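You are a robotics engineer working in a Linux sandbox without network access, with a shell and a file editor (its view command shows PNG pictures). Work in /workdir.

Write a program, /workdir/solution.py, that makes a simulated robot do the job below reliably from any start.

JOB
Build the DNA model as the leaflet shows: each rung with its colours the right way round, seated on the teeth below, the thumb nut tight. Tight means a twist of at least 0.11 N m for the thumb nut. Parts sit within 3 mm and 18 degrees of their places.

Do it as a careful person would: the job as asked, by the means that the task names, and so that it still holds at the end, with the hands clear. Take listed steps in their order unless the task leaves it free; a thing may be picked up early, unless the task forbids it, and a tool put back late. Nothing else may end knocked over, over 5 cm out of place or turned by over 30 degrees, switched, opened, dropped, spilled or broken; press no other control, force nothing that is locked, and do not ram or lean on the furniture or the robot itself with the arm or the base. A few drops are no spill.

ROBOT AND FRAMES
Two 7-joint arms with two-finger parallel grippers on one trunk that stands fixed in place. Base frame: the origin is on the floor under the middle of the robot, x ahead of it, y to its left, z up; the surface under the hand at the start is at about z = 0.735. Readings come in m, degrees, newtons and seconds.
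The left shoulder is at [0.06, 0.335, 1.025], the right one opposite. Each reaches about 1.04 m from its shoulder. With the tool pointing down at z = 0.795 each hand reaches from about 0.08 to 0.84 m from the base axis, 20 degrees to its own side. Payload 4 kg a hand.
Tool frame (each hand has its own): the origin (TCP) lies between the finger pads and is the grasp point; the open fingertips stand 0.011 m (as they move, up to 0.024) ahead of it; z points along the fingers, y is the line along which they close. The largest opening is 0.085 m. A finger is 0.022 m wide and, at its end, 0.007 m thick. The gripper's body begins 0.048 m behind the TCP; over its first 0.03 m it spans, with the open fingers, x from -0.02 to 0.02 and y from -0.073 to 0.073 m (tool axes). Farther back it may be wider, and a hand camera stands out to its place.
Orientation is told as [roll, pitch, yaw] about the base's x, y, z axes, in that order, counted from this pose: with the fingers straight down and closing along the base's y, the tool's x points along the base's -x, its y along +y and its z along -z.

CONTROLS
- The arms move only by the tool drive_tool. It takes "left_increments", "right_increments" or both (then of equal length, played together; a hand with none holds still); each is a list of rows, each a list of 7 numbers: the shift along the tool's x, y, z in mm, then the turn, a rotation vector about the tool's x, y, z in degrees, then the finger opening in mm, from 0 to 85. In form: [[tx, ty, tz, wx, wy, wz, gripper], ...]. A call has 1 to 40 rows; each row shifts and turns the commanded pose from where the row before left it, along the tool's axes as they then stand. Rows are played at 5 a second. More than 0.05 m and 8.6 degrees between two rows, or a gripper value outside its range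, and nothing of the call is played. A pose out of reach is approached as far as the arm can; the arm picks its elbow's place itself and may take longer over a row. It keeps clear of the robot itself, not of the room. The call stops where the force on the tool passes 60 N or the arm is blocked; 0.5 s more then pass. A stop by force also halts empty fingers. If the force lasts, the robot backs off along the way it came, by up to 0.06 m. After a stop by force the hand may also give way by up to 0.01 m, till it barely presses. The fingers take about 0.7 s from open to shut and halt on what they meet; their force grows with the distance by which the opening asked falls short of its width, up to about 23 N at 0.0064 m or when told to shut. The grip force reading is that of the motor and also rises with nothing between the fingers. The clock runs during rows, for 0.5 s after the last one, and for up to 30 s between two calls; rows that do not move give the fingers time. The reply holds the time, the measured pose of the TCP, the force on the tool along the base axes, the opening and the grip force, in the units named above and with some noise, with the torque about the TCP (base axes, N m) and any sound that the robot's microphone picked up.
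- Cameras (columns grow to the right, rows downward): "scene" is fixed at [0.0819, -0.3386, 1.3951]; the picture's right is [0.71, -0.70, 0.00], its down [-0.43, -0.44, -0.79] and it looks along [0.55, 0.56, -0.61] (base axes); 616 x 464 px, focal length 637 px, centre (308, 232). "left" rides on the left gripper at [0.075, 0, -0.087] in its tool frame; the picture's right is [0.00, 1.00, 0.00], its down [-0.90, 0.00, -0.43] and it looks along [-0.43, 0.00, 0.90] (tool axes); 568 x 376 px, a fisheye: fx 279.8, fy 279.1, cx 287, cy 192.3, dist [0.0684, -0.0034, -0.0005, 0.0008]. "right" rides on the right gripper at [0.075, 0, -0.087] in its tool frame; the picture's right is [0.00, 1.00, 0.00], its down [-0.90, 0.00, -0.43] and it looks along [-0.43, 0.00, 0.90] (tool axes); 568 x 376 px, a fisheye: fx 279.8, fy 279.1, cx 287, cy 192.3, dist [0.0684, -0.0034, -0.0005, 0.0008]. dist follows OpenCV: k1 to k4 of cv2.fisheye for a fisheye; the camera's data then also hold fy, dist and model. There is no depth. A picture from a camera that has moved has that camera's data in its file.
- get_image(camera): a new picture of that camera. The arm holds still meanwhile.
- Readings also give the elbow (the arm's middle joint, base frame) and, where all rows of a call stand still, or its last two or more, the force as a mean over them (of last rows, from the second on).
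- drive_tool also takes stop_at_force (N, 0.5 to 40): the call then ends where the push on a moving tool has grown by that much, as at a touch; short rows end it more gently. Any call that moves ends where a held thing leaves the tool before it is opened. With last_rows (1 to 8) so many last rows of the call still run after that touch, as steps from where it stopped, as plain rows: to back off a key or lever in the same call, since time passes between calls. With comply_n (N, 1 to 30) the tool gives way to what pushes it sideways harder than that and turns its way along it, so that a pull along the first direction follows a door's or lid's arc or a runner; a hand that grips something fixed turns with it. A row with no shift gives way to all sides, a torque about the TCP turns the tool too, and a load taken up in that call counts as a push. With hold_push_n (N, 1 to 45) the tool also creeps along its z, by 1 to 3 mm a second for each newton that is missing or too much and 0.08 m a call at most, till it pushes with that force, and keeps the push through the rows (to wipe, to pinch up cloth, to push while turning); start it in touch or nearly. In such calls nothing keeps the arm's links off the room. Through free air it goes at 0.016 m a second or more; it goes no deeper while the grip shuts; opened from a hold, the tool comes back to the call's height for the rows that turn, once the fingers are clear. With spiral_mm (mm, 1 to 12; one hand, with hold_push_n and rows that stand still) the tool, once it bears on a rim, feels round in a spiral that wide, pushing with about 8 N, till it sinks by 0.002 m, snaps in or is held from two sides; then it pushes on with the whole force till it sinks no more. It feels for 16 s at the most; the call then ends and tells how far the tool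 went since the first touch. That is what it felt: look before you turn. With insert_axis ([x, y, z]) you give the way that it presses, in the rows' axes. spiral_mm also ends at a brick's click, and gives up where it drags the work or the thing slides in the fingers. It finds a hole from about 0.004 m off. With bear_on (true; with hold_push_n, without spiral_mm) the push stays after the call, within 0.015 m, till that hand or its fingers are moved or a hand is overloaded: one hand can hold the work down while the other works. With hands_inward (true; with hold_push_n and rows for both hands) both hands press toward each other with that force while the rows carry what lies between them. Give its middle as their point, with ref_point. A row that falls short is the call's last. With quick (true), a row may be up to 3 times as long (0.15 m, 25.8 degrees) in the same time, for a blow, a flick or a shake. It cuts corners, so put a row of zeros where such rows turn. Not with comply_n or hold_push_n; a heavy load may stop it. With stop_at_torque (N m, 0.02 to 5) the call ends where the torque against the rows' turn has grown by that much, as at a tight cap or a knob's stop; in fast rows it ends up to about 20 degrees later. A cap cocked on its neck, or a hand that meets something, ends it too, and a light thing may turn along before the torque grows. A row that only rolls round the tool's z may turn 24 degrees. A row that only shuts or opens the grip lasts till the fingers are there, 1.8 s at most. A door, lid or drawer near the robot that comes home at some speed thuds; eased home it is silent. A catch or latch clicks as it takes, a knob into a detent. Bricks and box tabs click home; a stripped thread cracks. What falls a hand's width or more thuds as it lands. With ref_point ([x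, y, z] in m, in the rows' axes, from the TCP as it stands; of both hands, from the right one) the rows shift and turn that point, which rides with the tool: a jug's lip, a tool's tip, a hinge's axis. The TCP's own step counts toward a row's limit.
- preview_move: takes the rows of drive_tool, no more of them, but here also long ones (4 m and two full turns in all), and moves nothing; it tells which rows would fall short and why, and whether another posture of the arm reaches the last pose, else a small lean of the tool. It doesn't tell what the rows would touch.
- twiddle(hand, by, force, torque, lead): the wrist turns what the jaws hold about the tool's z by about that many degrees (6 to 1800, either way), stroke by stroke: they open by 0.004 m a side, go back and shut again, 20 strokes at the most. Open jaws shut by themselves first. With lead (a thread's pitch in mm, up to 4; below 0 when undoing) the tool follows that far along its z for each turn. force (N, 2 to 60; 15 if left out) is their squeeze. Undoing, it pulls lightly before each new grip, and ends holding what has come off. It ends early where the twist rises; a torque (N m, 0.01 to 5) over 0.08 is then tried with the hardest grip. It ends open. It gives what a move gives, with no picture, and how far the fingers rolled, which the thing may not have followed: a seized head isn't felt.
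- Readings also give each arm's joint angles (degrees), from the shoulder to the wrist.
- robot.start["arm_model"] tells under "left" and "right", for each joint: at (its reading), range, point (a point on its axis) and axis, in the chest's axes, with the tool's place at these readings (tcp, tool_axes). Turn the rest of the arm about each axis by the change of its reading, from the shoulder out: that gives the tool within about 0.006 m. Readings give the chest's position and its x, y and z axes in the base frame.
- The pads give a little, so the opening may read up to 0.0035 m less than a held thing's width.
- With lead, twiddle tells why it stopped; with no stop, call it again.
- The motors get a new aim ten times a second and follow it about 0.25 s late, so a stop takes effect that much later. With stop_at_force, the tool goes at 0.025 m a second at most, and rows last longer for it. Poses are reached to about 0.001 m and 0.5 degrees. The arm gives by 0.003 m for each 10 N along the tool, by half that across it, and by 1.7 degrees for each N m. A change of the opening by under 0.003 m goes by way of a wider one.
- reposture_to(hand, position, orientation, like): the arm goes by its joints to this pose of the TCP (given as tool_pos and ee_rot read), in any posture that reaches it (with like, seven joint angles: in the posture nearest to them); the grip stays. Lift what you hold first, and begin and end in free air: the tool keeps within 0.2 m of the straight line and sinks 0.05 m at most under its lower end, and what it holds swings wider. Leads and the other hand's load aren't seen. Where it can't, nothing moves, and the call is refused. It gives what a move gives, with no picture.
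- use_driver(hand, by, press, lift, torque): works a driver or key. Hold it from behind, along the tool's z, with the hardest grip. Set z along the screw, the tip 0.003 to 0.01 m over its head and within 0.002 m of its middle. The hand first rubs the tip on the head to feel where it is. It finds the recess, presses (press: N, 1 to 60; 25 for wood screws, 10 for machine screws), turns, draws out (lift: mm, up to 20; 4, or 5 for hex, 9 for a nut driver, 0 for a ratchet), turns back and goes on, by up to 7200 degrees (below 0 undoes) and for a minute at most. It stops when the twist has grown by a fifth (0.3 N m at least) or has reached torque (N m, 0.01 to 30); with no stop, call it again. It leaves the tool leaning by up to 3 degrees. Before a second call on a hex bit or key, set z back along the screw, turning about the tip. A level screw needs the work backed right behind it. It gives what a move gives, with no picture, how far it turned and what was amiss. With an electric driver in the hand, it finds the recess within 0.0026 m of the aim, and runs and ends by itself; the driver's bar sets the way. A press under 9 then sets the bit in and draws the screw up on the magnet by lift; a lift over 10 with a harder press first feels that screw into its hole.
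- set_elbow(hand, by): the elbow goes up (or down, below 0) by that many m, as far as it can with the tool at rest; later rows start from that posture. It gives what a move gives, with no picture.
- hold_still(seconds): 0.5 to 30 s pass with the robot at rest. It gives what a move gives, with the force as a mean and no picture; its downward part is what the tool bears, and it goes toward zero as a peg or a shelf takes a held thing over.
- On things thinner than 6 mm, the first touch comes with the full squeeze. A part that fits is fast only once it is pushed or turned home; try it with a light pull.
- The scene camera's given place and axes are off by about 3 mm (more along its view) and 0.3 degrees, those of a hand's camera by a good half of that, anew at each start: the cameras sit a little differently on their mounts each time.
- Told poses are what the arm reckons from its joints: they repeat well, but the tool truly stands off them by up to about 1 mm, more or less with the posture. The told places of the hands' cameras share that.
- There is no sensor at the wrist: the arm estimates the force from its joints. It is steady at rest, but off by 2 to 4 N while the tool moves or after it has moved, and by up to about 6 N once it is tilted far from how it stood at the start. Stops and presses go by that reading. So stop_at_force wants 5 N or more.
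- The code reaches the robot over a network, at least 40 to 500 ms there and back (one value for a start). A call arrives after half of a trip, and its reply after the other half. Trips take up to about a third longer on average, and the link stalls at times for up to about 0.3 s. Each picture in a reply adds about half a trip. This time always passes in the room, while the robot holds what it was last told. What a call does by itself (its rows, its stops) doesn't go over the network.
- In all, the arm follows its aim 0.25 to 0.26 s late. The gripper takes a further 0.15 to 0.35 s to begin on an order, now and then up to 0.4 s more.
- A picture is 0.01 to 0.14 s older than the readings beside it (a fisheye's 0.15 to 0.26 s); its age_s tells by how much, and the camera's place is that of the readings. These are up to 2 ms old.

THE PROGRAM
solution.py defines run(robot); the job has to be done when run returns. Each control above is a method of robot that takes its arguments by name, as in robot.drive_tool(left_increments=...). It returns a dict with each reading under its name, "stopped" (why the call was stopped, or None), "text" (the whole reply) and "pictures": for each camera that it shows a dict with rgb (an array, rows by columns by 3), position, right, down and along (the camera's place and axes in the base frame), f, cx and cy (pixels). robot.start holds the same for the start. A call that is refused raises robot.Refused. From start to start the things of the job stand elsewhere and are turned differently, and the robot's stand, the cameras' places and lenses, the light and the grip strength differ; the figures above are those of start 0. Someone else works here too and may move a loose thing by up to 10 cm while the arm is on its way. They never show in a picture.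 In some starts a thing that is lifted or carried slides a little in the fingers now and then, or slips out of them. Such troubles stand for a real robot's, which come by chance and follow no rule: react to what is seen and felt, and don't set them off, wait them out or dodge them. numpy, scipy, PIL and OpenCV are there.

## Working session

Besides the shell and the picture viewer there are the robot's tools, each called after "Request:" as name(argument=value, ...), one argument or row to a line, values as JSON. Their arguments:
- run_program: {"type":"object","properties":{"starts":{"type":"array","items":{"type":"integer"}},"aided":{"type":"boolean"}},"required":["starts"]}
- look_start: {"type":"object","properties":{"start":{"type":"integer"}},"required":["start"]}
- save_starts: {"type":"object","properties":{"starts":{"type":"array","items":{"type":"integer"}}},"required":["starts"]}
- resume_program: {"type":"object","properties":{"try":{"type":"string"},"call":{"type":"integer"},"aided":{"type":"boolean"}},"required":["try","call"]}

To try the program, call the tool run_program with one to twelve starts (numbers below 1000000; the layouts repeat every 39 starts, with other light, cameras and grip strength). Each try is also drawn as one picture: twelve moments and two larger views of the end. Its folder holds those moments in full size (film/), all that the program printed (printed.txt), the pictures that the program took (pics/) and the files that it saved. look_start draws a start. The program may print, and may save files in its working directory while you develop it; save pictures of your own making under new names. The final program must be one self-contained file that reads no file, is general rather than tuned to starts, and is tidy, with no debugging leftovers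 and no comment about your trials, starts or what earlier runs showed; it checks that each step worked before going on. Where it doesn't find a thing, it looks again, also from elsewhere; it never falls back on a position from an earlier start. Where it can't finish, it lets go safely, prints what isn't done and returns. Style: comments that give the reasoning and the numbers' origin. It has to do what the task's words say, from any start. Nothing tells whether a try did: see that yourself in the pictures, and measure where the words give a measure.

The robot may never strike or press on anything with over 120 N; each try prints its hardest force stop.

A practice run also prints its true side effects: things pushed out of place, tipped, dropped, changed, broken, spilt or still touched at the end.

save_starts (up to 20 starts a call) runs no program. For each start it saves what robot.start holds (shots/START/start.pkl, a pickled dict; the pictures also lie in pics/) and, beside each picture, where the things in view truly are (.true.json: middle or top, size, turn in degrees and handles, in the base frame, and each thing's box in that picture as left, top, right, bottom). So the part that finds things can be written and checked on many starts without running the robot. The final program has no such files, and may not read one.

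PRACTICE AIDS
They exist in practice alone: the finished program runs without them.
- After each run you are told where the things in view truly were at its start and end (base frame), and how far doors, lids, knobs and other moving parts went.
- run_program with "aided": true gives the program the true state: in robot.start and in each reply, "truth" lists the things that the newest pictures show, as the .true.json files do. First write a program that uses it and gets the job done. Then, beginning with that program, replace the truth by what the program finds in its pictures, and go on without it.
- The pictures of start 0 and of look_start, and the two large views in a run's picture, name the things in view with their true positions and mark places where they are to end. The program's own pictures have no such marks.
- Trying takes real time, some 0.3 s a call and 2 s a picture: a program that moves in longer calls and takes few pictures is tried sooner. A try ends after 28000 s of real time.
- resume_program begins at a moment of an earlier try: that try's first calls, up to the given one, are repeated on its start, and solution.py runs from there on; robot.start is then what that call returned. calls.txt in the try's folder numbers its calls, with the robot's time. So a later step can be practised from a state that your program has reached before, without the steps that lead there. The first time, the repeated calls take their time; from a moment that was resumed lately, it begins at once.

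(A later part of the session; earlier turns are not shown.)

Request:
run_program(
  starts=[390,391,392,394,397,399,401,404,407,410,416,426],
)

```text
start 390: the program ran to its end; ended at 1778 s after 984 calls; force stops 0; side effects: none; picture: runs/030_start390/film.png
truly, at the start (base frame, m): helix stand middle [0.588, 0.179, 0.842], turned 9.0 degrees; green and red rung middle [0.481, 0.541, 0.745], turned -141.0 degrees; blue and yellow rung middle [0.709, 0.5, 0.761], turned -91.0 degrees; green and red rung middle [0.626, 0.013, 0.761], turned -94.0 degrees; blue and yellow rung middle [0.538, 0.378, 0.761], turned -91.0 degrees; blue and yellow rung middle [0.708, 0.376, 0.761], turned -91.0 degrees; green and red rung middle [0.617, -0.11, 0.761], turned -94.0 degrees; blue and yellow rung middle [0.624, 0.501, 0.761], turned -91.0 degrees; green and red rung middle [0.541, 0.02, 0.761], turned -94.0 degrees; green and red rung middle [0.711, 0.007, 0.761], turned -94.0 degrees; blue and yellow rung middle [0.623, 0.377, 0.761], turned -91.0 degrees; green and red rung middle [0.532, -0.104, 0.761], turned -94.0 degrees; thumb nut middle [0.702, -0.117, 0.758], turned -94.0 degrees; rung board middle [0.624, 0.439, 0.747], turned -91.0 degrees; rung board middle [0.621, -0.048, 0.747], turned -94.0 degrees; folded blue t-shirt middle [0.625, -0.367, 0.766], turned -89.0 degrees
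truly, at the end (base frame, m): helix stand middle [0.588, 0.18, 0.842], turned 7.0 degrees; green and red rung middle [0.588, 0.179, 0.881], turned 69.0 degrees; blue and yellow rung middle [0.588, 0.18, 0.866], turned -145.0 degrees; green and red rung middle [0.589, 0.179, 0.926], turned -8.0 degrees; blue and yellow rung middle [0.588, 0.18, 0.792], turned 42.0 degrees; blue and yellow rung middle [0.588, 0.179, 0.911], turned -43.0 degrees; green and red rung middle [0.588, 0.18, 0.851], turned -179.0 degrees; blue and yellow rung middle [0.588, 0.18, 0.836], turned -34.0 degrees; green and red rung middle [0.589, 0.18, 0.896], turned 103.0 degrees; green and red rung middle [0.588, 0.18, 0.806], turned -103.0 degrees; blue and yellow rung middle [0.588, 0.18, 0.821], turned -68.0 degrees; green and red rung middle [0.588, 0.179, 0.777], turned 8.0 degrees; thumb nut middle [0.588, 0.18, 0.943], turned -136.0 degrees; folded blue t-shirt middle [0.625, -0.367, 0.766], turned -89.0 degrees; folded green t-shirt middle [0.628, -0.363, 0.745], turned -91.0 degrees; rung board middle [0.624, 0.439, 0.747], turned -91.0 degrees

start 391: the program ran to its end; ended at 1964 s after 1053 calls; force stops 0; side effects: none; picture: runs/030_start391/film.png
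truly, at the start (base frame, m): helix stand middle [0.65, 0.141, 0.842], turned 176.0 degrees; green and red rung middle [0.441, 0.454, 0.745], turned 78.0 degrees; blue and yellow rung middle [0.667, 0.45, 0.756], turned 18.0 degrees; green and red rung middle [0.575, -0.028, 0.761], turned -90.0 degrees; blue and yellow rung middle [0.49, 0.308, 0.761], turned -90.0 degrees; blue and yellow rung middle [0.66, 0.308, 0.761], turned -90.0 degrees; green and red rung middle [0.575, -0.152, 0.761], turned -90.0 degrees; blue and yellow rung middle [0.518, 0.454, 0.753], turned -81.0 degrees; green and red rung middle [0.412, 0.0, 0.745], turned 117.0 degrees; green and red rung middle [0.66, -0.028, 0.761], turned -90.0 degrees; blue and yellow rung middle [0.575, 0.308, 0.761], turned -90.0 degrees; green and red rung middle [0.467, -0.217, 0.746], turned 135.0 degrees; thumb nut middle [0.647, -0.123, 0.75], turned 12.0 degrees; rung board middle [0.575, 0.37, 0.747], turned -90.0 degrees; rung board middle [0.575, -0.09, 0.747], turned -90.0 degrees; folded blue t-shirt middle [0.575, -0.417, 0.766], turned -89.0 degrees
truly, at the end (base frame, m): helix stand middle [0.655, 0.145, 0.842], turned 170.0 degrees; green and red rung middle [0.656, 0.145, 0.926], turned 155.0 degrees; blue and yellow rung middle [0.656, 0.145, 0.911], turned 119.0 degrees; green and red rung middle [0.656, 0.145, 0.881], turned -127.0 degrees; blue and yellow rung middle [0.656, 0.145, 0.791], turned -154.0 degrees; blue and yellow rung middle [0.656, 0.145, 0.866], turned 18.0 degrees; green and red rung middle [0.656, 0.145, 0.806], turned 61.0 degrees; blue and yellow rung middle [0.655, 0.145, 0.836], turned 129.0 degrees; green and red rung middle [0.655, 0.145, 0.851], turned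 -17.0 degrees; green and red rung middle [0.655, 0.145, 0.776], turned 171.0 degrees; blue and yellow rung middle [0.656, 0.145, 0.821], turned 95.0 degrees; green and red rung middle [0.656, 0.145, 0.896], turned -94.0 degrees; thumb nut middle [0.655, 0.145, 0.943], turned -82.0 degrees; folded blue t-shirt middle [0.575, -0.417, 0.766], turned -89.0 degrees; folded green t-shirt middle [0.578, -0.413, 0.745], turned -91.0 degrees; rung board middle [0.575, 0.37, 0.747], turned -90.0 degrees

start 392: the program ran to its end; ended at 2483 s after 1115 calls; force stops 0; side effects: none; picture: runs/030_start392/film.png
truly, at the start (base frame, m): helix stand middle [0.573, 0.144, 0.842], turned -20.0 degrees; green and red rung middle [0.479, 0.444, 0.761], turned -90.0 degrees; blue and yellow rung middle [0.69, 0.488, 0.747], turned -31.0 degrees; green and red rung middle [0.573, -0.033, 0.761], turned -91.0 degrees; blue and yellow rung middle [0.48, 0.321, 0.761], turned -90.0 degrees; blue and yellow rung middle [0.691, 0.309, 0.748], turned 88.0 degrees; green and red rung middle [0.595, -0.154, 0.753], turned -98.0 degrees; blue and yellow rung middle [0.564, 0.445, 0.761], turned -90.0 degrees; green and red rung middle [0.441, -0.013, 0.748], turned -1.0 degrees; green and red rung middle [0.658, -0.035, 0.761], turned -91.0 degrees; blue and yellow rung middle [0.565, 0.321, 0.761], turned -90.0 degrees; green and red rung middle [0.407, -0.105, 0.746], turned -121.0 degrees; thumb nut middle [0.693, -0.165, 0.747], turned 2.0 degrees; rung board middle [0.571, -0.095, 0.747], turned -91.0 degrees; rung board middle [0.564, 0.383, 0.747], turned -90.0 degrees; folded blue t-shirt middle [0.576, -0.417, 0.766], turned -89.0 degrees
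truly, at the end (base frame, m): helix stand middle [0.583, 0.146, 0.842], turned -30.0 degrees; green and red rung middle [0.583, 0.146, 0.777], turned -30.0 degrees; blue and yellow rung middle [0.583, 0.146, 0.866], turned 175.0 degrees; green and red rung middle [0.583, 0.146, 0.851], turned 142.0 degrees; blue and yellow rung middle [0.584, 0.146, 0.836], turned -72.0 degrees; blue and yellow rung middle [0.583, 0.146, 0.911], turned -80.0 degrees; green and red rung middle [0.583, 0.146, 0.926], turned -45.0 degrees; blue and yellow rung middle [0.584, 0.146, 0.821], turned -106.0 degrees; green and red rung middle [0.584, 0.146, 0.881], turned 30.0 degrees; green and red rung middle [0.584, 0.146, 0.896], turned 65.0 degrees; blue and yellow rung middle [0.584, 0.146, 0.791], turned 4.0 degrees; green and red rung middle [0.584, 0.146, 0.806], turned -141.0 degrees; thumb nut middle [0.583, 0.146, 0.943], turned 84.0 degrees; folded blue t-shirt middle [0.576, -0.417, 0.766], turned -89.0 degrees; folded green t-shirt middle [0.578, -0.413, 0.745], turned -91.0 degrees; rung board middle [0.563, 0.383, 0.747], turned -90.0 degrees

start 394: the program ran to its end; ended at 2104 s after 1006 calls; force stops 0; side effects: none; picture: runs/030_start394/film.png
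truly, at the start (base frame, m): helix stand middle [0.486, 0.159, 0.842], turned -170.0 degrees; green and red rung middle [0.49, 0.432, 0.761], turned -90.0 degrees; blue and yellow rung middle [0.68, 0.447, 0.753], turned 148.0 degrees; green and red rung middle [0.589, -0.035, 0.761], turned -89.0 degrees; blue and yellow rung middle [0.49, 0.308, 0.761], turned -90.0 degrees; blue and yellow rung middle [0.66, 0.308, 0.761], turned -90.0 degrees; green and red rung middle [0.592, -0.159, 0.761], turned -89.0 degrees; blue and yellow rung middle [0.575, 0.432, 0.761], turned -90.0 degrees; green and red rung middle [0.461, -0.022, 0.748], turned -143.0 degrees; green and red rung middle [0.674, -0.033, 0.761], turned -89.0 degrees; blue and yellow rung middle [0.575, 0.308, 0.761], turned -90.0 degrees; green and red rung middle [0.505, -0.217, 0.752], turned -66.0 degrees; thumb nut middle [0.677, -0.157, 0.758], turned -89.0 degrees; folded blue t-shirt middle [0.575, -0.417, 0.766], turned -89.0 degrees; folded green t-shirt middle [0.578, -0.413, 0.745], turned -91.0 degrees; rung board middle [0.59, -0.097, 0.747], turned -89.0 degrees
truly, at the end (base frame, m): helix stand middle [0.487, 0.162, 0.842], turned -171.0 degrees; green and red rung middle [0.487, 0.162, 0.807], turned 78.0 degrees; blue and yellow rung middle [0.487, 0.162, 0.911], turned 140.0 degrees; green and red rung middle [0.487, 0.162, 0.851], turned 2.0 degrees; blue and yellow rung middle [0.487, 0.162, 0.866], turned 37.0 degrees; blue and yellow rung middle [0.487, 0.162, 0.836], turned 147.0 degrees; green and red rung middle [0.487, 0.162, 0.881], turned -109.0 degrees; blue and yellow rung middle [0.487, 0.162, 0.792], turned -136.0 degrees; green and red rung middle [0.487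, 0.162, 0.926], turned 174.0 degrees; green and red rung middle [0.487, 0.162, 0.777], turned -171.0 degrees; blue and yellow rung middle [0.487, 0.162, 0.821], turned 113.0 degrees; green and red rung middle [0.487, 0.162, 0.896], turned -75.0 degrees; thumb nut middle [0.487, 0.162, 0.943], turned -150.0 degrees; folded blue t-shirt middle [0.575, -0.417, 0.766], turned -89.0 degrees; folded green t-shirt middle [0.578, -0.413, 0.745], turned -91.0 degrees; rung board middle [0.575, 0.37, 0.747], turned -90.0 degrees

start 397: the program ran to its end; ended at 2197 s after 1108 calls; force stops 0; side effects: none; picture: runs/030_start397/film.png
truly, at the start (base frame, m): helix stand middle [0.511, 0.156, 0.842], turned -85.0 degrees; green and red rung middle [0.49, 0.432, 0.761], turned -90.0 degrees; blue and yellow rung middle [0.659, 0.499, 0.745], turned 178.0 degrees; green and red rung middle [0.579, -0.029, 0.761], turned -92.0 degrees; blue and yellow rung middle [0.49, 0.308, 0.761], turned -90.0 degrees; blue and yellow rung middle [0.707, 0.291, 0.748], turned 179.0 degrees; green and red rung middle [0.576, -0.153, 0.761], turned -92.0 degrees; blue and yellow rung middle [0.575, 0.432, 0.761], turned -90.0 degrees; green and red rung middle [0.494, -0.027, 0.761], turned -92.0 degrees; green and red rung middle [0.664, -0.032, 0.761], turned -92.0 degrees; blue and yellow rung middle [0.575, 0.308, 0.761], turned -90.0 degrees; green and red rung middle [0.499, -0.198, 0.753], turned -111.0 degrees; thumb nut middle [0.661, -0.156, 0.758], turned -92.0 degrees; rung board middle [0.577, -0.091, 0.747], turned -92.0 degrees; rung board middle [0.575, 0.37, 0.747], turned -90.0 degrees; folded blue t-shirt middle [0.575, -0.417, 0.766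], turned -89.0 degrees
truly, at the end (base frame, m): helix stand middle [0.512, 0.156, 0.842], turned -84.0 degrees; green and red rung middle [0.512, 0.156, 0.777], turned -83.0 degrees; blue and yellow rung middle [0.512, 0.156, 0.911], turned -135.0 degrees; green and red rung middle [0.512, 0.156, 0.851], turned 89.0 degrees; blue and yellow rung middle [0.512, 0.156, 0.792], turned -49.0 degrees; blue and yellow rung middle [0.512, 0.156, 0.866], turned 124.0 degrees; green and red rung middle [0.512, 0.156, 0.881], turned -21.0 degrees; blue and yellow rung middle [0.512, 0.156, 0.821], turned -161.0 degrees; green and red rung middle [0.512, 0.156, 0.926], turned -101.0 degrees; green and red rung middle [0.512, 0.156, 0.807], turned 165.0 degrees; blue and yellow rung middle [0.512, 0.156, 0.836], turned -126.0 degrees; green and red rung middle [0.512, 0.156, 0.896], turned 12.0 degrees; thumb nut middle [0.512, 0.156, 0.943], turned -77.0 degrees; folded blue t-shirt middle [0.575, -0.417, 0.766], turned -89.0 degrees; folded green t-shirt middle [0.578, -0.413, 0.745], turned -91.0 degrees; rung board middle [0.575, 0.37, 0.747], turned -90.0 degrees

start 399: the program ran to its end; ended at 1839 s after 1007 calls; force stops 0; side effects: none; picture: runs/030_start399/film.png
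truly, at the start (base frame, m): helix stand middle [0.626, 0.148, 0.842], turned -104.0 degrees; green and red rung middle [0.49, 0.432, 0.761], turned -90.0 degrees; blue and yellow rung middle [0.659, 0.476, 0.753], turned -167.0 degrees; green and red rung middle [0.575, -0.028, 0.761], turned -90.0 degrees; blue and yellow rung middle [0.49, 0.308, 0.761], turned -90.0 degrees; blue and yellow rung middle [0.736, 0.327, 0.745], turned 35.0 degrees; green and red rung middle [0.575, -0.152, 0.761], turned -90.0 degrees; blue and yellow rung middle [0.575, 0.432, 0.761], turned -90.0 degrees; green and red rung middle [0.443, -0.012, 0.748], turned 52.0 degrees; green and red rung middle [0.724, -0.004, 0.745], turned -118.0 degrees; blue and yellow rung middle [0.575, 0.308, 0.761], turned -90.0 degrees; green and red rung middle [0.44, -0.171, 0.748], turned -7.0 degrees; thumb nut middle [0.707, -0.179, 0.742], turned 58.0 degrees; rung board middle [0.575, 0.37, 0.747], turned -90.0 degrees; rung board middle [0.575, -0.09, 0.747], turned -90.0 degrees; folded blue t-shirt middle [0.576, -0.417, 0.766], turned -89.0 degrees
truly, at the end (base frame, m): helix stand middle [0.628, 0.148, 0.842], turned -105.0 degrees; green and red rung middle [0.628, 0.148, 0.807], turned 144.0 degrees; blue and yellow rung middle [0.627, 0.148, 0.866], turned 103.0 degrees; green and red rung middle [0.627, 0.148, 0.881], turned -42.0 degrees; blue and yellow rung middle [0.628, 0.148, 0.822], turned 178.0 degrees; blue and yellow rung middle [0.627, 0.148, 0.911], turned -152.0 degrees; green and red rung middle [0.628, 0.148, 0.777], turned -105.0 degrees; blue and yellow rung middle [0.628, 0.148, 0.836], turned -147.0 degrees; green and red rung middle [0.627, 0.148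, 0.896], turned -7.0 degrees; green and red rung middle [0.628, 0.148, 0.926], turned -117.0 degrees; blue and yellow rung middle [0.628, 0.148, 0.792], turned -71.0 degrees; green and red rung middle [0.627, 0.148, 0.851], turned 68.0 degrees; thumb nut middle [0.628, 0.148, 0.943], turned 35.0 degrees; folded blue t-shirt middle [0.576, -0.417, 0.766], turned -89.0 degrees; folded green t-shirt middle [0.578, -0.413, 0.745], turned -91.0 degrees; rung board middle [0.575, 0.37, 0.747], turned -90.0 degrees

start 401: the program ran to its end; ended at 1879 s after 985 calls; force stops 0; side effects: none; picture: runs/030_start401/film.png
truly, at the start (base frame, m): helix stand middle [0.39, 0.145, 0.842], turned 126.0 degrees; green and red rung middle [0.493, 0.458, 0.761], turned -96.0 degrees; blue and yellow rung middle [0.681, 0.503, 0.745], turned 168.0 degrees; green and red rung middle [0.575, -0.028, 0.761], turned -90.0 degrees; blue and yellow rung middle [0.48, 0.335, 0.761], turned -96.0 degrees; blue and yellow rung middle [0.74, 0.306, 0.745], turned 100.0 degrees; green and red rung middle [0.575, -0.152, 0.761], turned -90.0 degrees; blue and yellow rung middle [0.578, 0.449, 0.761], turned -96.0 degrees; green and red rung middle [0.49, -0.028, 0.761], turned -90.0 degrees; green and red rung middle [0.711, -0.028, 0.745], turned 77.0 degrees; blue and yellow rung middle [0.564, 0.326, 0.761], turned -96.0 degrees; green and red rung middle [0.487, -0.202, 0.753], turned -39.0 degrees; thumb nut middle [0.66, -0.152, 0.758], turned -90.0 degrees; rung board middle [0.575, -0.09, 0.747], turned -90.0 degrees; folded blue t-shirt middle [0.576, -0.417, 0.766], turned -89.0 degrees; rung board middle [0.571, 0.387, 0.747], turned -96.0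 degrees
truly, at the end (base frame, m): helix stand middle [0.391, 0.145, 0.842], turned 125.0 degrees; green and red rung middle [0.391, 0.145, 0.776], turned 126.0 degrees; blue and yellow rung middle [0.391, 0.145, 0.866], turned -24.0 degrees; green and red rung middle [0.391, 0.145, 0.881], turned -169.0 degrees; blue and yellow rung middle [0.391, 0.145, 0.791], turned 161.0 degrees; blue and yellow rung middle [0.391, 0.145, 0.911], turned 78.0 degrees; green and red rung middle [0.391, 0.145, 0.851], turned -59.0 degrees; blue and yellow rung middle [0.39, 0.145, 0.821], turned 51.0 degrees; green and red rung middle [0.39, 0.145, 0.896], turned -135.0 degrees; green and red rung middle [0.391, 0.145, 0.926], turned 113.0 degrees; blue and yellow rung middle [0.391, 0.145, 0.836], turned 86.0 degrees; green and red rung middle [0.391, 0.145, 0.806], turned 16.0 degrees; thumb nut middle [0.391, 0.145, 0.942], turned 103.0 degrees; folded blue t-shirt middle [0.576, -0.417, 0.766], turned -89.0 degrees; folded green t-shirt middle [0.578, -0.413, 0.745], turned -91.0 degrees; rung board middle [0.571, 0.387, 0.747], turned -96.0 degrees

start 404: the program ran to its end; ended at 2003 s after 1070 calls; force stops 0; side effects: none; picture: runs/030_start404/film.png
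truly, at the start (base frame, m): helix stand middle [0.39, 0.137, 0.842], turned -27.0 degrees; green and red rung middle [0.419, 0.495, 0.745], turned -66.0 degrees; blue and yellow rung middle [0.679, 0.439, 0.753], turned -90.0 degrees; green and red rung middle [0.591, -0.038, 0.761], turned -94.0 degrees; blue and yellow rung middle [0.49, 0.308, 0.761], turned -90.0 degrees; blue and yellow rung middle [0.66, 0.308, 0.761], turned -90.0 degrees; green and red rung middle [0.582, -0.161, 0.761], turned -94.0 degrees; blue and yellow rung middle [0.575, 0.432, 0.761], turned -90.0 degrees; green and red rung middle [0.402, -0.006, 0.745], turned 167.0 degrees; green and red rung middle [0.676, -0.044, 0.761], turned -94.0 degrees; blue and yellow rung middle [0.575, 0.308, 0.761], turned -90.0 degrees; green and red rung middle [0.497, -0.155, 0.761], turned -94.0 degrees; thumb nut middle [0.666, -0.168, 0.758], turned -94.0 degrees; rung board middle [0.575, 0.37, 0.747], turned -90.0 degrees; rung board middle [0.586, -0.099, 0.747], turned -94.0 degrees; folded blue t-shirt middle [0.576, -0.417, 0.766], turned -89.0 degrees
truly, at the end (base frame, m): helix stand middle [0.393, 0.139, 0.842], turned -31.0 degrees; green and red rung middle [0.393, 0.139, 0.896], turned 65.0 degrees; blue and yellow rung middle [0.393, 0.139, 0.911], turned -81.0 degrees; green and red rung middle [0.393, 0.139, 0.851], turned 140.0 degrees; blue and yellow rung middle [0.393, 0.139, 0.866], turned 176.0 degrees; blue and yellow rung middle [0.393, 0.139, 0.836], turned -74.0 degrees; green and red rung middle [0.393, 0.139, 0.926], turned -47.0 degrees; blue and yellow rung middle [0.393, 0.139, 0.821], turned -107.0 degrees; green and red rung middle [0.393, 0.139, 0.777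], turned -31.0 degrees; green and red rung middle [0.393, 0.139, 0.806], turned -141.0 degrees; blue and yellow rung middle [0.393, 0.139, 0.792], turned 4.0 degrees; green and red rung middle [0.393, 0.139, 0.881], turned 31.0 degrees; thumb nut middle [0.393, 0.139, 0.943], turned 166.0 degrees; folded blue t-shirt middle [0.576, -0.417, 0.766], turned -89.0 degrees; folded green t-shirt middle [0.578, -0.413, 0.745], turned -91.0 degrees; rung board middle [0.575, 0.37, 0.747], turned -90.0 degrees

start 407: the program ran to its end; ended at 1991 s after 1031 calls; force stops 0; side effects: none; picture: runs/030_start407/film.png
truly, at the start (base frame, m): helix stand middle [0.683, 0.093, 0.842], turned 31.0 degrees; green and red rung middle [0.49, 0.385, 0.761], turned -93.0 degrees; blue and yellow rung middle [0.66, 0.377, 0.761], turned -93.0 degrees; green and red rung middle [0.571, -0.075, 0.761], turned -90.0 degrees; blue and yellow rung middle [0.484, 0.261, 0.761], turned -93.0 degrees; blue and yellow rung middle [0.654, 0.253, 0.761], turned -93.0 degrees; green and red rung middle [0.587, -0.18, 0.753], turned 156.0 degrees; blue and yellow rung middle [0.575, 0.381, 0.761], turned -93.0 degrees; green and red rung middle [0.486, -0.076, 0.761], turned -90.0 degrees; green and red rung middle [0.656, -0.075, 0.761], turned -90.0 degrees; blue and yellow rung middle [0.569, 0.257, 0.761], turned -93.0 degrees; green and red rung middle [0.475, -0.271, 0.748], turned 96.0 degrees; thumb nut middle [0.738, -0.26, 0.742], turned -131.0 degrees; folded blue t-shirt middle [0.576, -0.467, 0.766], turned -89.0 degrees; rung board middle [0.572, 0.319, 0.747], turned -93.0 degrees; folded green t-shirt middle [0.578, -0.463, 0.745], turned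 -91.0 degrees
truly, at the end (base frame, m): helix stand middle [0.664, 0.104, 0.842], turned 31.0 degrees; green and red rung middle [0.665, 0.104, 0.777], turned 31.0 degrees; blue and yellow rung middle [0.664, 0.104, 0.866], turned -122.0 degrees; green and red rung middle [0.664, 0.104, 0.896], turned 128.0 degrees; blue and yellow rung middle [0.665, 0.104, 0.821], turned -45.0 degrees; blue and yellow rung middle [0.664, 0.104, 0.911], turned -17.0 degrees; green and red rung middle [0.664, 0.104, 0.926], turned 18.0 degrees; blue and yellow rung middle [0.665, 0.104, 0.836], turned -10.0 degrees; green and red rung middle [0.665, 0.104, 0.881], turned 93.0 degrees; green and red rung middle [0.665, 0.104, 0.807], turned -80.0 degrees; blue and yellow rung middle [0.665, 0.104, 0.792], turned 66.0 degrees; green and red rung middle [0.665, 0.104, 0.851], turned -156.0 degrees; thumb nut middle [0.664, 0.104, 0.943], turned -173.0 degrees; folded blue t-shirt middle [0.576, -0.467, 0.766], turned -89.0 degrees; folded green t-shirt middle [0.578, -0.463, 0.745], turned -91.0 degrees

start 410: the program ran to its end; ended at 3346 s after 1813 calls; force stops 0; side effects: none; picture: runs/030_start410/film.png
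truly, at the start (base frame, m): helix stand middle [0.721, 0.036, 0.842], turned -59.0 degrees; green and red rung middle [0.54, 0.332, 0.761], turned -90.0 degrees; blue and yellow rung middle [0.709, 0.411, 0.748], turned 46.0 degrees; green and red rung middle [0.625, -0.128, 0.761], turned -90.0 degrees; blue and yellow rung middle [0.488, 0.21, 0.746], turned -74.0 degrees; blue and yellow rung middle [0.791, 0.202, 0.745], turned 48.0 degrees; green and red rung middle [0.625, -0.252, 0.761], turned -90.0 degrees; blue and yellow rung middle [0.607, 0.379, 0.753], turned -118.0 degrees; green and red rung middle [0.488, -0.109, 0.748], turned 173.0 degrees; green and red rung middle [0.73, -0.125, 0.754], turned -26.0 degrees; blue and yellow rung middle [0.625, 0.208, 0.761], turned -90.0 degrees; green and red rung middle [0.501, -0.304, 0.751], turned -150.0 degrees; thumb nut middle [0.727, -0.289, 0.75], turned -138.0 degrees; rung board middle [0.625, -0.19, 0.747], turned -90.0 degrees; folded blue t-shirt middle [0.626, -0.517, 0.766], turned -89.0 degrees; rung board middle [0.625, 0.27, 0.747], turned -90.0 degrees
truly, at the end (base frame, m): helix stand middle [0.705, 0.047, 0.842], turned -65.0 degrees; green and red rung middle [0.704, 0.047, 0.777], turned -65.0 degrees; blue and yellow rung middle [0.704, 0.047, 0.836], turned -108.0 degrees; green and red rung middle [0.704, 0.047, 0.896], turned 30.0 degrees; blue and yellow rung middle [0.705, 0.047, 0.911], turned -117.0 degrees; blue and yellow rung middle [0.704, 0.047, 0.866], turned 141.0 degrees; green and red rung middle [0.704, 0.047, 0.807], turned -177.0 degrees; blue and yellow rung middle [0.704, 0.047, 0.822], turned -142.0 degrees; green and red rung middle [0.704, 0.047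, 0.851], turned 107.0 degrees; green and red rung middle [0.705, 0.047, 0.926], turned -83.0 degrees; blue and yellow rung middle [0.704, 0.047, 0.792], turned -31.0 degrees; green and red rung middle [0.705, 0.047, 0.881], turned -4.0 degrees; thumb nut middle [0.705, 0.047, 0.943], turned -151.0 degrees; folded blue t-shirt middle [0.626, -0.517, 0.766], turned -89.0 degrees; folded green t-shirt middle [0.629, -0.513, 0.745], turned -91.0 degrees

start 416: the program ran to its end; ended at 2190 s after 1269 calls; force stops 0; side effects: none; picture: runs/030_start416/film.png
truly, at the start (base frame, m): helix stand middle [0.627, 0.132, 0.842], turned 167.0 degrees; green and red rung middle [0.488, 0.426, 0.761], turned -91.0 degrees; blue and yellow rung middle [0.642, 0.504, 0.748], turned -139.0 degrees; green and red rung middle [0.575, -0.028, 0.761], turned -90.0 degrees; blue and yellow rung middle [0.486, 0.302, 0.761], turned -91.0 degrees; blue and yellow rung middle [0.656, 0.299, 0.761], turned -91.0 degrees; green and red rung middle [0.625, -0.145, 0.753], turned 33.0 degrees; blue and yellow rung middle [0.566, 0.48, 0.752], turned -67.0 degrees; green and red rung middle [0.49, -0.028, 0.761], turned -90.0 degrees; green and red rung middle [0.66, -0.028, 0.761], turned -90.0 degrees; blue and yellow rung middle [0.571, 0.301, 0.761], turned -91.0 degrees; green and red rung middle [0.49, -0.152, 0.761], turned -90.0 degrees; thumb nut middle [0.712, -0.176, 0.742], turned -154.0 degrees; rung board middle [0.575, -0.09, 0.747], turned -90.0 degrees; folded blue t-shirt middle [0.575, -0.417, 0.766], turned -89.0 degrees; folded green t-shirt middle [0.578, -0.413, 0.745], turned -91.0 degrees
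truly, at the end (base frame, m): helix stand middle [0.639, 0.137, 0.842], turned 155.0 degrees; green and red rung middle [0.639, 0.137, 0.777], turned 155.0 degrees; blue and yellow rung middle [0.639, 0.137, 0.866], turned 3.0 degrees; green and red rung middle [0.639, 0.137, 0.896], turned -107.0 degrees; blue and yellow rung middle [0.639, 0.137, 0.792], turned -171.0 degrees; blue and yellow rung middle [0.639, 0.137, 0.836], turned 113.0 degrees; green and red rung middle [0.639, 0.137, 0.926], turned 143.0 degrees; blue and yellow rung middle [0.639, 0.137, 0.911], turned 108.0 degrees; green and red rung middle [0.639, 0.137, 0.851], turned -32.0 degrees; green and red rung middle [0.639, 0.137, 0.881], turned -142.0 degrees; blue and yellow rung middle [0.639, 0.137, 0.821], turned 78.0 degrees; green and red rung middle [0.639, 0.137, 0.807], turned 44.0 degrees; thumb nut middle [0.639, 0.137, 0.943], turned 135.0 degrees; folded blue t-shirt middle [0.575, -0.417, 0.766], turned -89.0 degrees; folded green t-shirt middle [0.578, -0.413, 0.745], turned -91.0 degrees; rung board middle [0.572, 0.363, 0.747], turned -91.0 degrees

start 426: the program ran to its end; ended at 2342 s after 1228 calls; force stops 0; side effects: none; picture: runs/030_start426/film.png
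truly, at the start (base frame, m): helix stand middle [0.71, 0.072, 0.842], turned -18.0 degrees; green and red rung middle [0.54, 0.382, 0.761], turned -90.0 degrees; blue and yellow rung middle [0.71, 0.382, 0.761], turned -90.0 degrees; green and red rung middle [0.625, -0.078, 0.761], turned -90.0 degrees; blue and yellow rung middle [0.54, 0.258, 0.761], turned -90.0 degrees; blue and yellow rung middle [0.71, 0.258, 0.761], turned -90.0 degrees; green and red rung middle [0.625, -0.202, 0.761], turned -90.0 degrees; blue and yellow rung middle [0.625, 0.382, 0.761], turned -90.0 degrees; green and red rung middle [0.54, -0.078, 0.761], turned -90.0 degrees; green and red rung middle [0.71, -0.078, 0.761], turned -90.0 degrees; blue and yellow rung middle [0.625, 0.258, 0.761], turned -90.0 degrees; green and red rung middle [0.538, -0.242, 0.753], turned 51.0 degrees; thumb nut middle [0.71, -0.202, 0.758], turned -90.0 degrees; rung board middle [0.625, -0.14, 0.747], turned -90.0 degrees; rung board middle [0.625, 0.32, 0.747], turned -90.0 degrees; folded blue t-shirt middle [0.626, -0.467, 0.766], turned -89.0 degrees
truly, at the end (base frame, m): helix stand middle [0.678, 0.099, 0.842], turned -23.0 degrees; green and red rung middle [0.678, 0.099, 0.776], turned -22.0 degrees; blue and yellow rung middle [0.678, 0.098, 0.866], turned -177.0 degrees; green and red rung middle [0.678, 0.098, 0.896], turned 72.0 degrees; blue and yellow rung middle [0.678, 0.099, 0.791], turned 13.0 degrees; blue and yellow rung middle [0.678, 0.098, 0.911], turned -73.0 degrees; green and red rung middle [0.678, 0.099, 0.806], turned -133.0 degrees; blue and yellow rung middle [0.678, 0.098, 0.836], turned -65.0 degrees; green and red rung middle [0.678, 0.098, 0.851],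 turned 149.0 degrees; green and red rung middle [0.678, 0.098, 0.926], turned -39.0 degrees; blue and yellow rung middle [0.678, 0.098, 0.821], turned -99.0 degrees; green and red rung middle [0.678, 0.098, 0.881], turned 38.0 degrees; thumb nut middle [0.678, 0.099, 0.943], turned -132.0 degrees; folded blue t-shirt middle [0.626, -0.467, 0.766], turned -89.0 degrees; folded green t-shirt middle [0.628, -0.463, 0.745], turned -91.0 degrees
```

```bash
cd /workdir && cmp solution.py runs/030_start390/solution.py && echo same_file; for d in runs/030_*; do echo "$d: [$(cat $d/printed.txt | head -3)] left-tool: $(grep -c -i 'left the tool' $d/calls.txt)"; done; head -3 runs/030_start410/calls.txt | cut -c1-200
python - <<'E'
# name: stand x,y,yaw ; rungs (kind,x,y,z,yaw); nut
D={
390:((588,180,7),"g588,179,881,69 b588,180,866,-145 g589,179,926,-8 b588,180,792,42 b588,179,911,-43 g588,180,851,-179 b588,180,836,-34 g589,180,896,103 g588,180,806,-103 b588,180,821,-68 g588,179,777,8",(588,180,943)),
391:((655,145,170),"g656,145,926,155 b656,145,911,119 g656,145,881,-127 b656,145,791,-154 b656,145,866,18 g656,145,806,61 b655,145,836,129 g655,145,851,-17 g655,145,776,171 b656,145,821,95 g656,145,896,-94",(655,145,943)),
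392:((583,146,-30),"g583,146,777,-30 b583,146,866,175 g583,146,851,142 b584,146,836,-72 b583,146,911,-80 g583,146,926,-45 b584,146,821,-106 g584,146,881,30 g584,146,896,65 b584,146,791,4 g584,146,806,-141",(583,146,943)),
394:((487,162,-171),"g487,162,807,78 b487,162,911,140 g487,162,851,2 b487,162,866,37 b487,162,836,147 g487,162,881,-109 b487,162,792,-136 g487,162,926,174 g487,162,777,-171 b487,162,821,113 g487,162,896,-75",(487,162,943)),
397:((512,156,-84),"g512,156,777,-83 b512,156,911,-135 g512,156,851,89 b512,156,792,-49 b512,156,866,124 g512,156,881,-21 b512,156,821,-161 g512,156,926,-101 g512,156,807,165 b512,156,836,-126 g512,156,896,12",(512,156,943)),
399:((628,148,-105),"g628,148,807,144 b627,148,866,103 g627,148,881,-42 b628,148,822,178 b627,148,911,-152 g628,148,777,-105 b628,148,836,-147 g627,148,896,-7 g628,148,926,-117 b628,148,792,-71 g627,148,851,68",(628,148,943)),
401:((391,145,125),"g391,145,776,126 b391,145,866,-24 g391,145,881,-169 b391,145,791,161 b391,145,911,78 g391,145,851,-59 b390,145,821,51 g390,145,896,-135 g391,145,926,113 b391,145,836,86 g391,145,806,16",(391,145,942)),
404:((393,139,-31),"g393,139,896,65 b393,139,911,-81 g393,139,851,140 b393,139,866,176 b393,139,836,-74 g393,139,926,-47 b393,139,821,-107 g393,139,777,-31 g393,139,806,-141 b393,139,792,4 g393,139,881,31",(393,139,943)),
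407:((664,104,31),"g665,104,777,31 b664,104,866,-122 g664,104,896,128 b665,104,821,-45 b664,104,911,-17 g664,104,926,18 b665,104,836,-10 g665,104,881,93 g665,104,807,-80 b665,104,792,66 g665,104,851,-156",(664,104,943)),
410:((705,47,-65),"g704,47,777,-65 b704,47,836,-108 g704,47,896,30 b705,47,911,-117 b704,47,866,141 g704,47,807,-177 b704,47,822,-142 g704,47,851,107 g705,47,926,-83 b704,47,792,-31 g705,47,881,-4",(705,47,943)),
416:((639,137,155),"g639,137,777,155 b639,137,866,3 g639,137,896,-107 b639,137,792,-171 b639,137,836,113 g639,137,926,143 b639,137,911,108 g639,137,851,-32 g639,137,881,-142 b639,137,821,78 g639,137,807,44",(639,137,943)),
426:((678,99,-23),"g678,99,776,-22 b678,98,866,-177 g678,98,896,72 b678,99,791,13 b678,98,911,-73 g678,99,806,-133 b678,98,836,-65 g678,98,851,149 g678,98,926,-39 b678,98,821,-99 g678,98,881,38",(678,99,943))}
import math
SEQ="RYGBBRYGGYR"
for s,((sx,sy,psi),r,n) in D.items():
    R=sorted([(t[0],*map(int,t[1:].split(','))) for t in r.split()],key=lambda t:t[3])
    dp=da=0;ok=len(R)==11
    for k,(c,x,y,z,yaw) in enumerate(R):
        ok&=(c=='g')==(SEQ[k] in 'RG')
        dp=max(dp,math.dist((x,y,z),(sx,sy,776.5+15*k)))
        da=max(da,abs((yaw-psi-34.3*k-180*(SEQ[k] in 'GB')+180)%360-180))
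    print(s,'colours',ok,'pos',round(dp,1),'ang',round(da,1),'nut',round(math.dist(n,(sx,sy,943)),1))
E
```

```text
same_file
runs/030_start390: [] left-tool: 0
runs/030_start391: [] left-tool: 0
runs/030_start392: [] left-tool: 0
runs/030_start394: [] left-tool: 0
runs/030_start397: [] left-tool: 0
runs/030_start399: [] left-tool: 0
runs/030_start401: [] left-tool: 0
runs/030_start404: [] left-tool: 0
runs/030_start407: [] left-tool: 0
runs/030_start410: [] left-tool: 0
runs/030_start416: [] left-tool: 0
runs/030_start426: [] left-tool: 0
1 1.4 s drive_tool
2 2.3 s drive_tool
3 2.6 s preview_move
390 colours True pos 1.5 ang 2.5 nut 0.0
391 colours True pos 1.1 ang 2.9 nut 0.0
392 colours True pos 1.1 ang 2.0 nut 0.0
394 colours True pos 0.5 ang 2.3 nut 0.0
397 colours True pos 0.5 ang 2.9 nut 0.0
399 colours True pos 1.1 ang 5.0 nut 0.0
401 colours True pos 1.1 ang 5.9 nut 1.0
404 colours True pos 0.5 ang 1.9 nut 0.0
407 colours True pos 1.1 ang 4.0 nut 0.0
410 colours True pos 1.1 ang 1.0 nut 0.0
416 colours True pos 0.5 ang 5.0 nut 0.0
426 colours True pos 1.1 ang 1.7 nut 0.0
```

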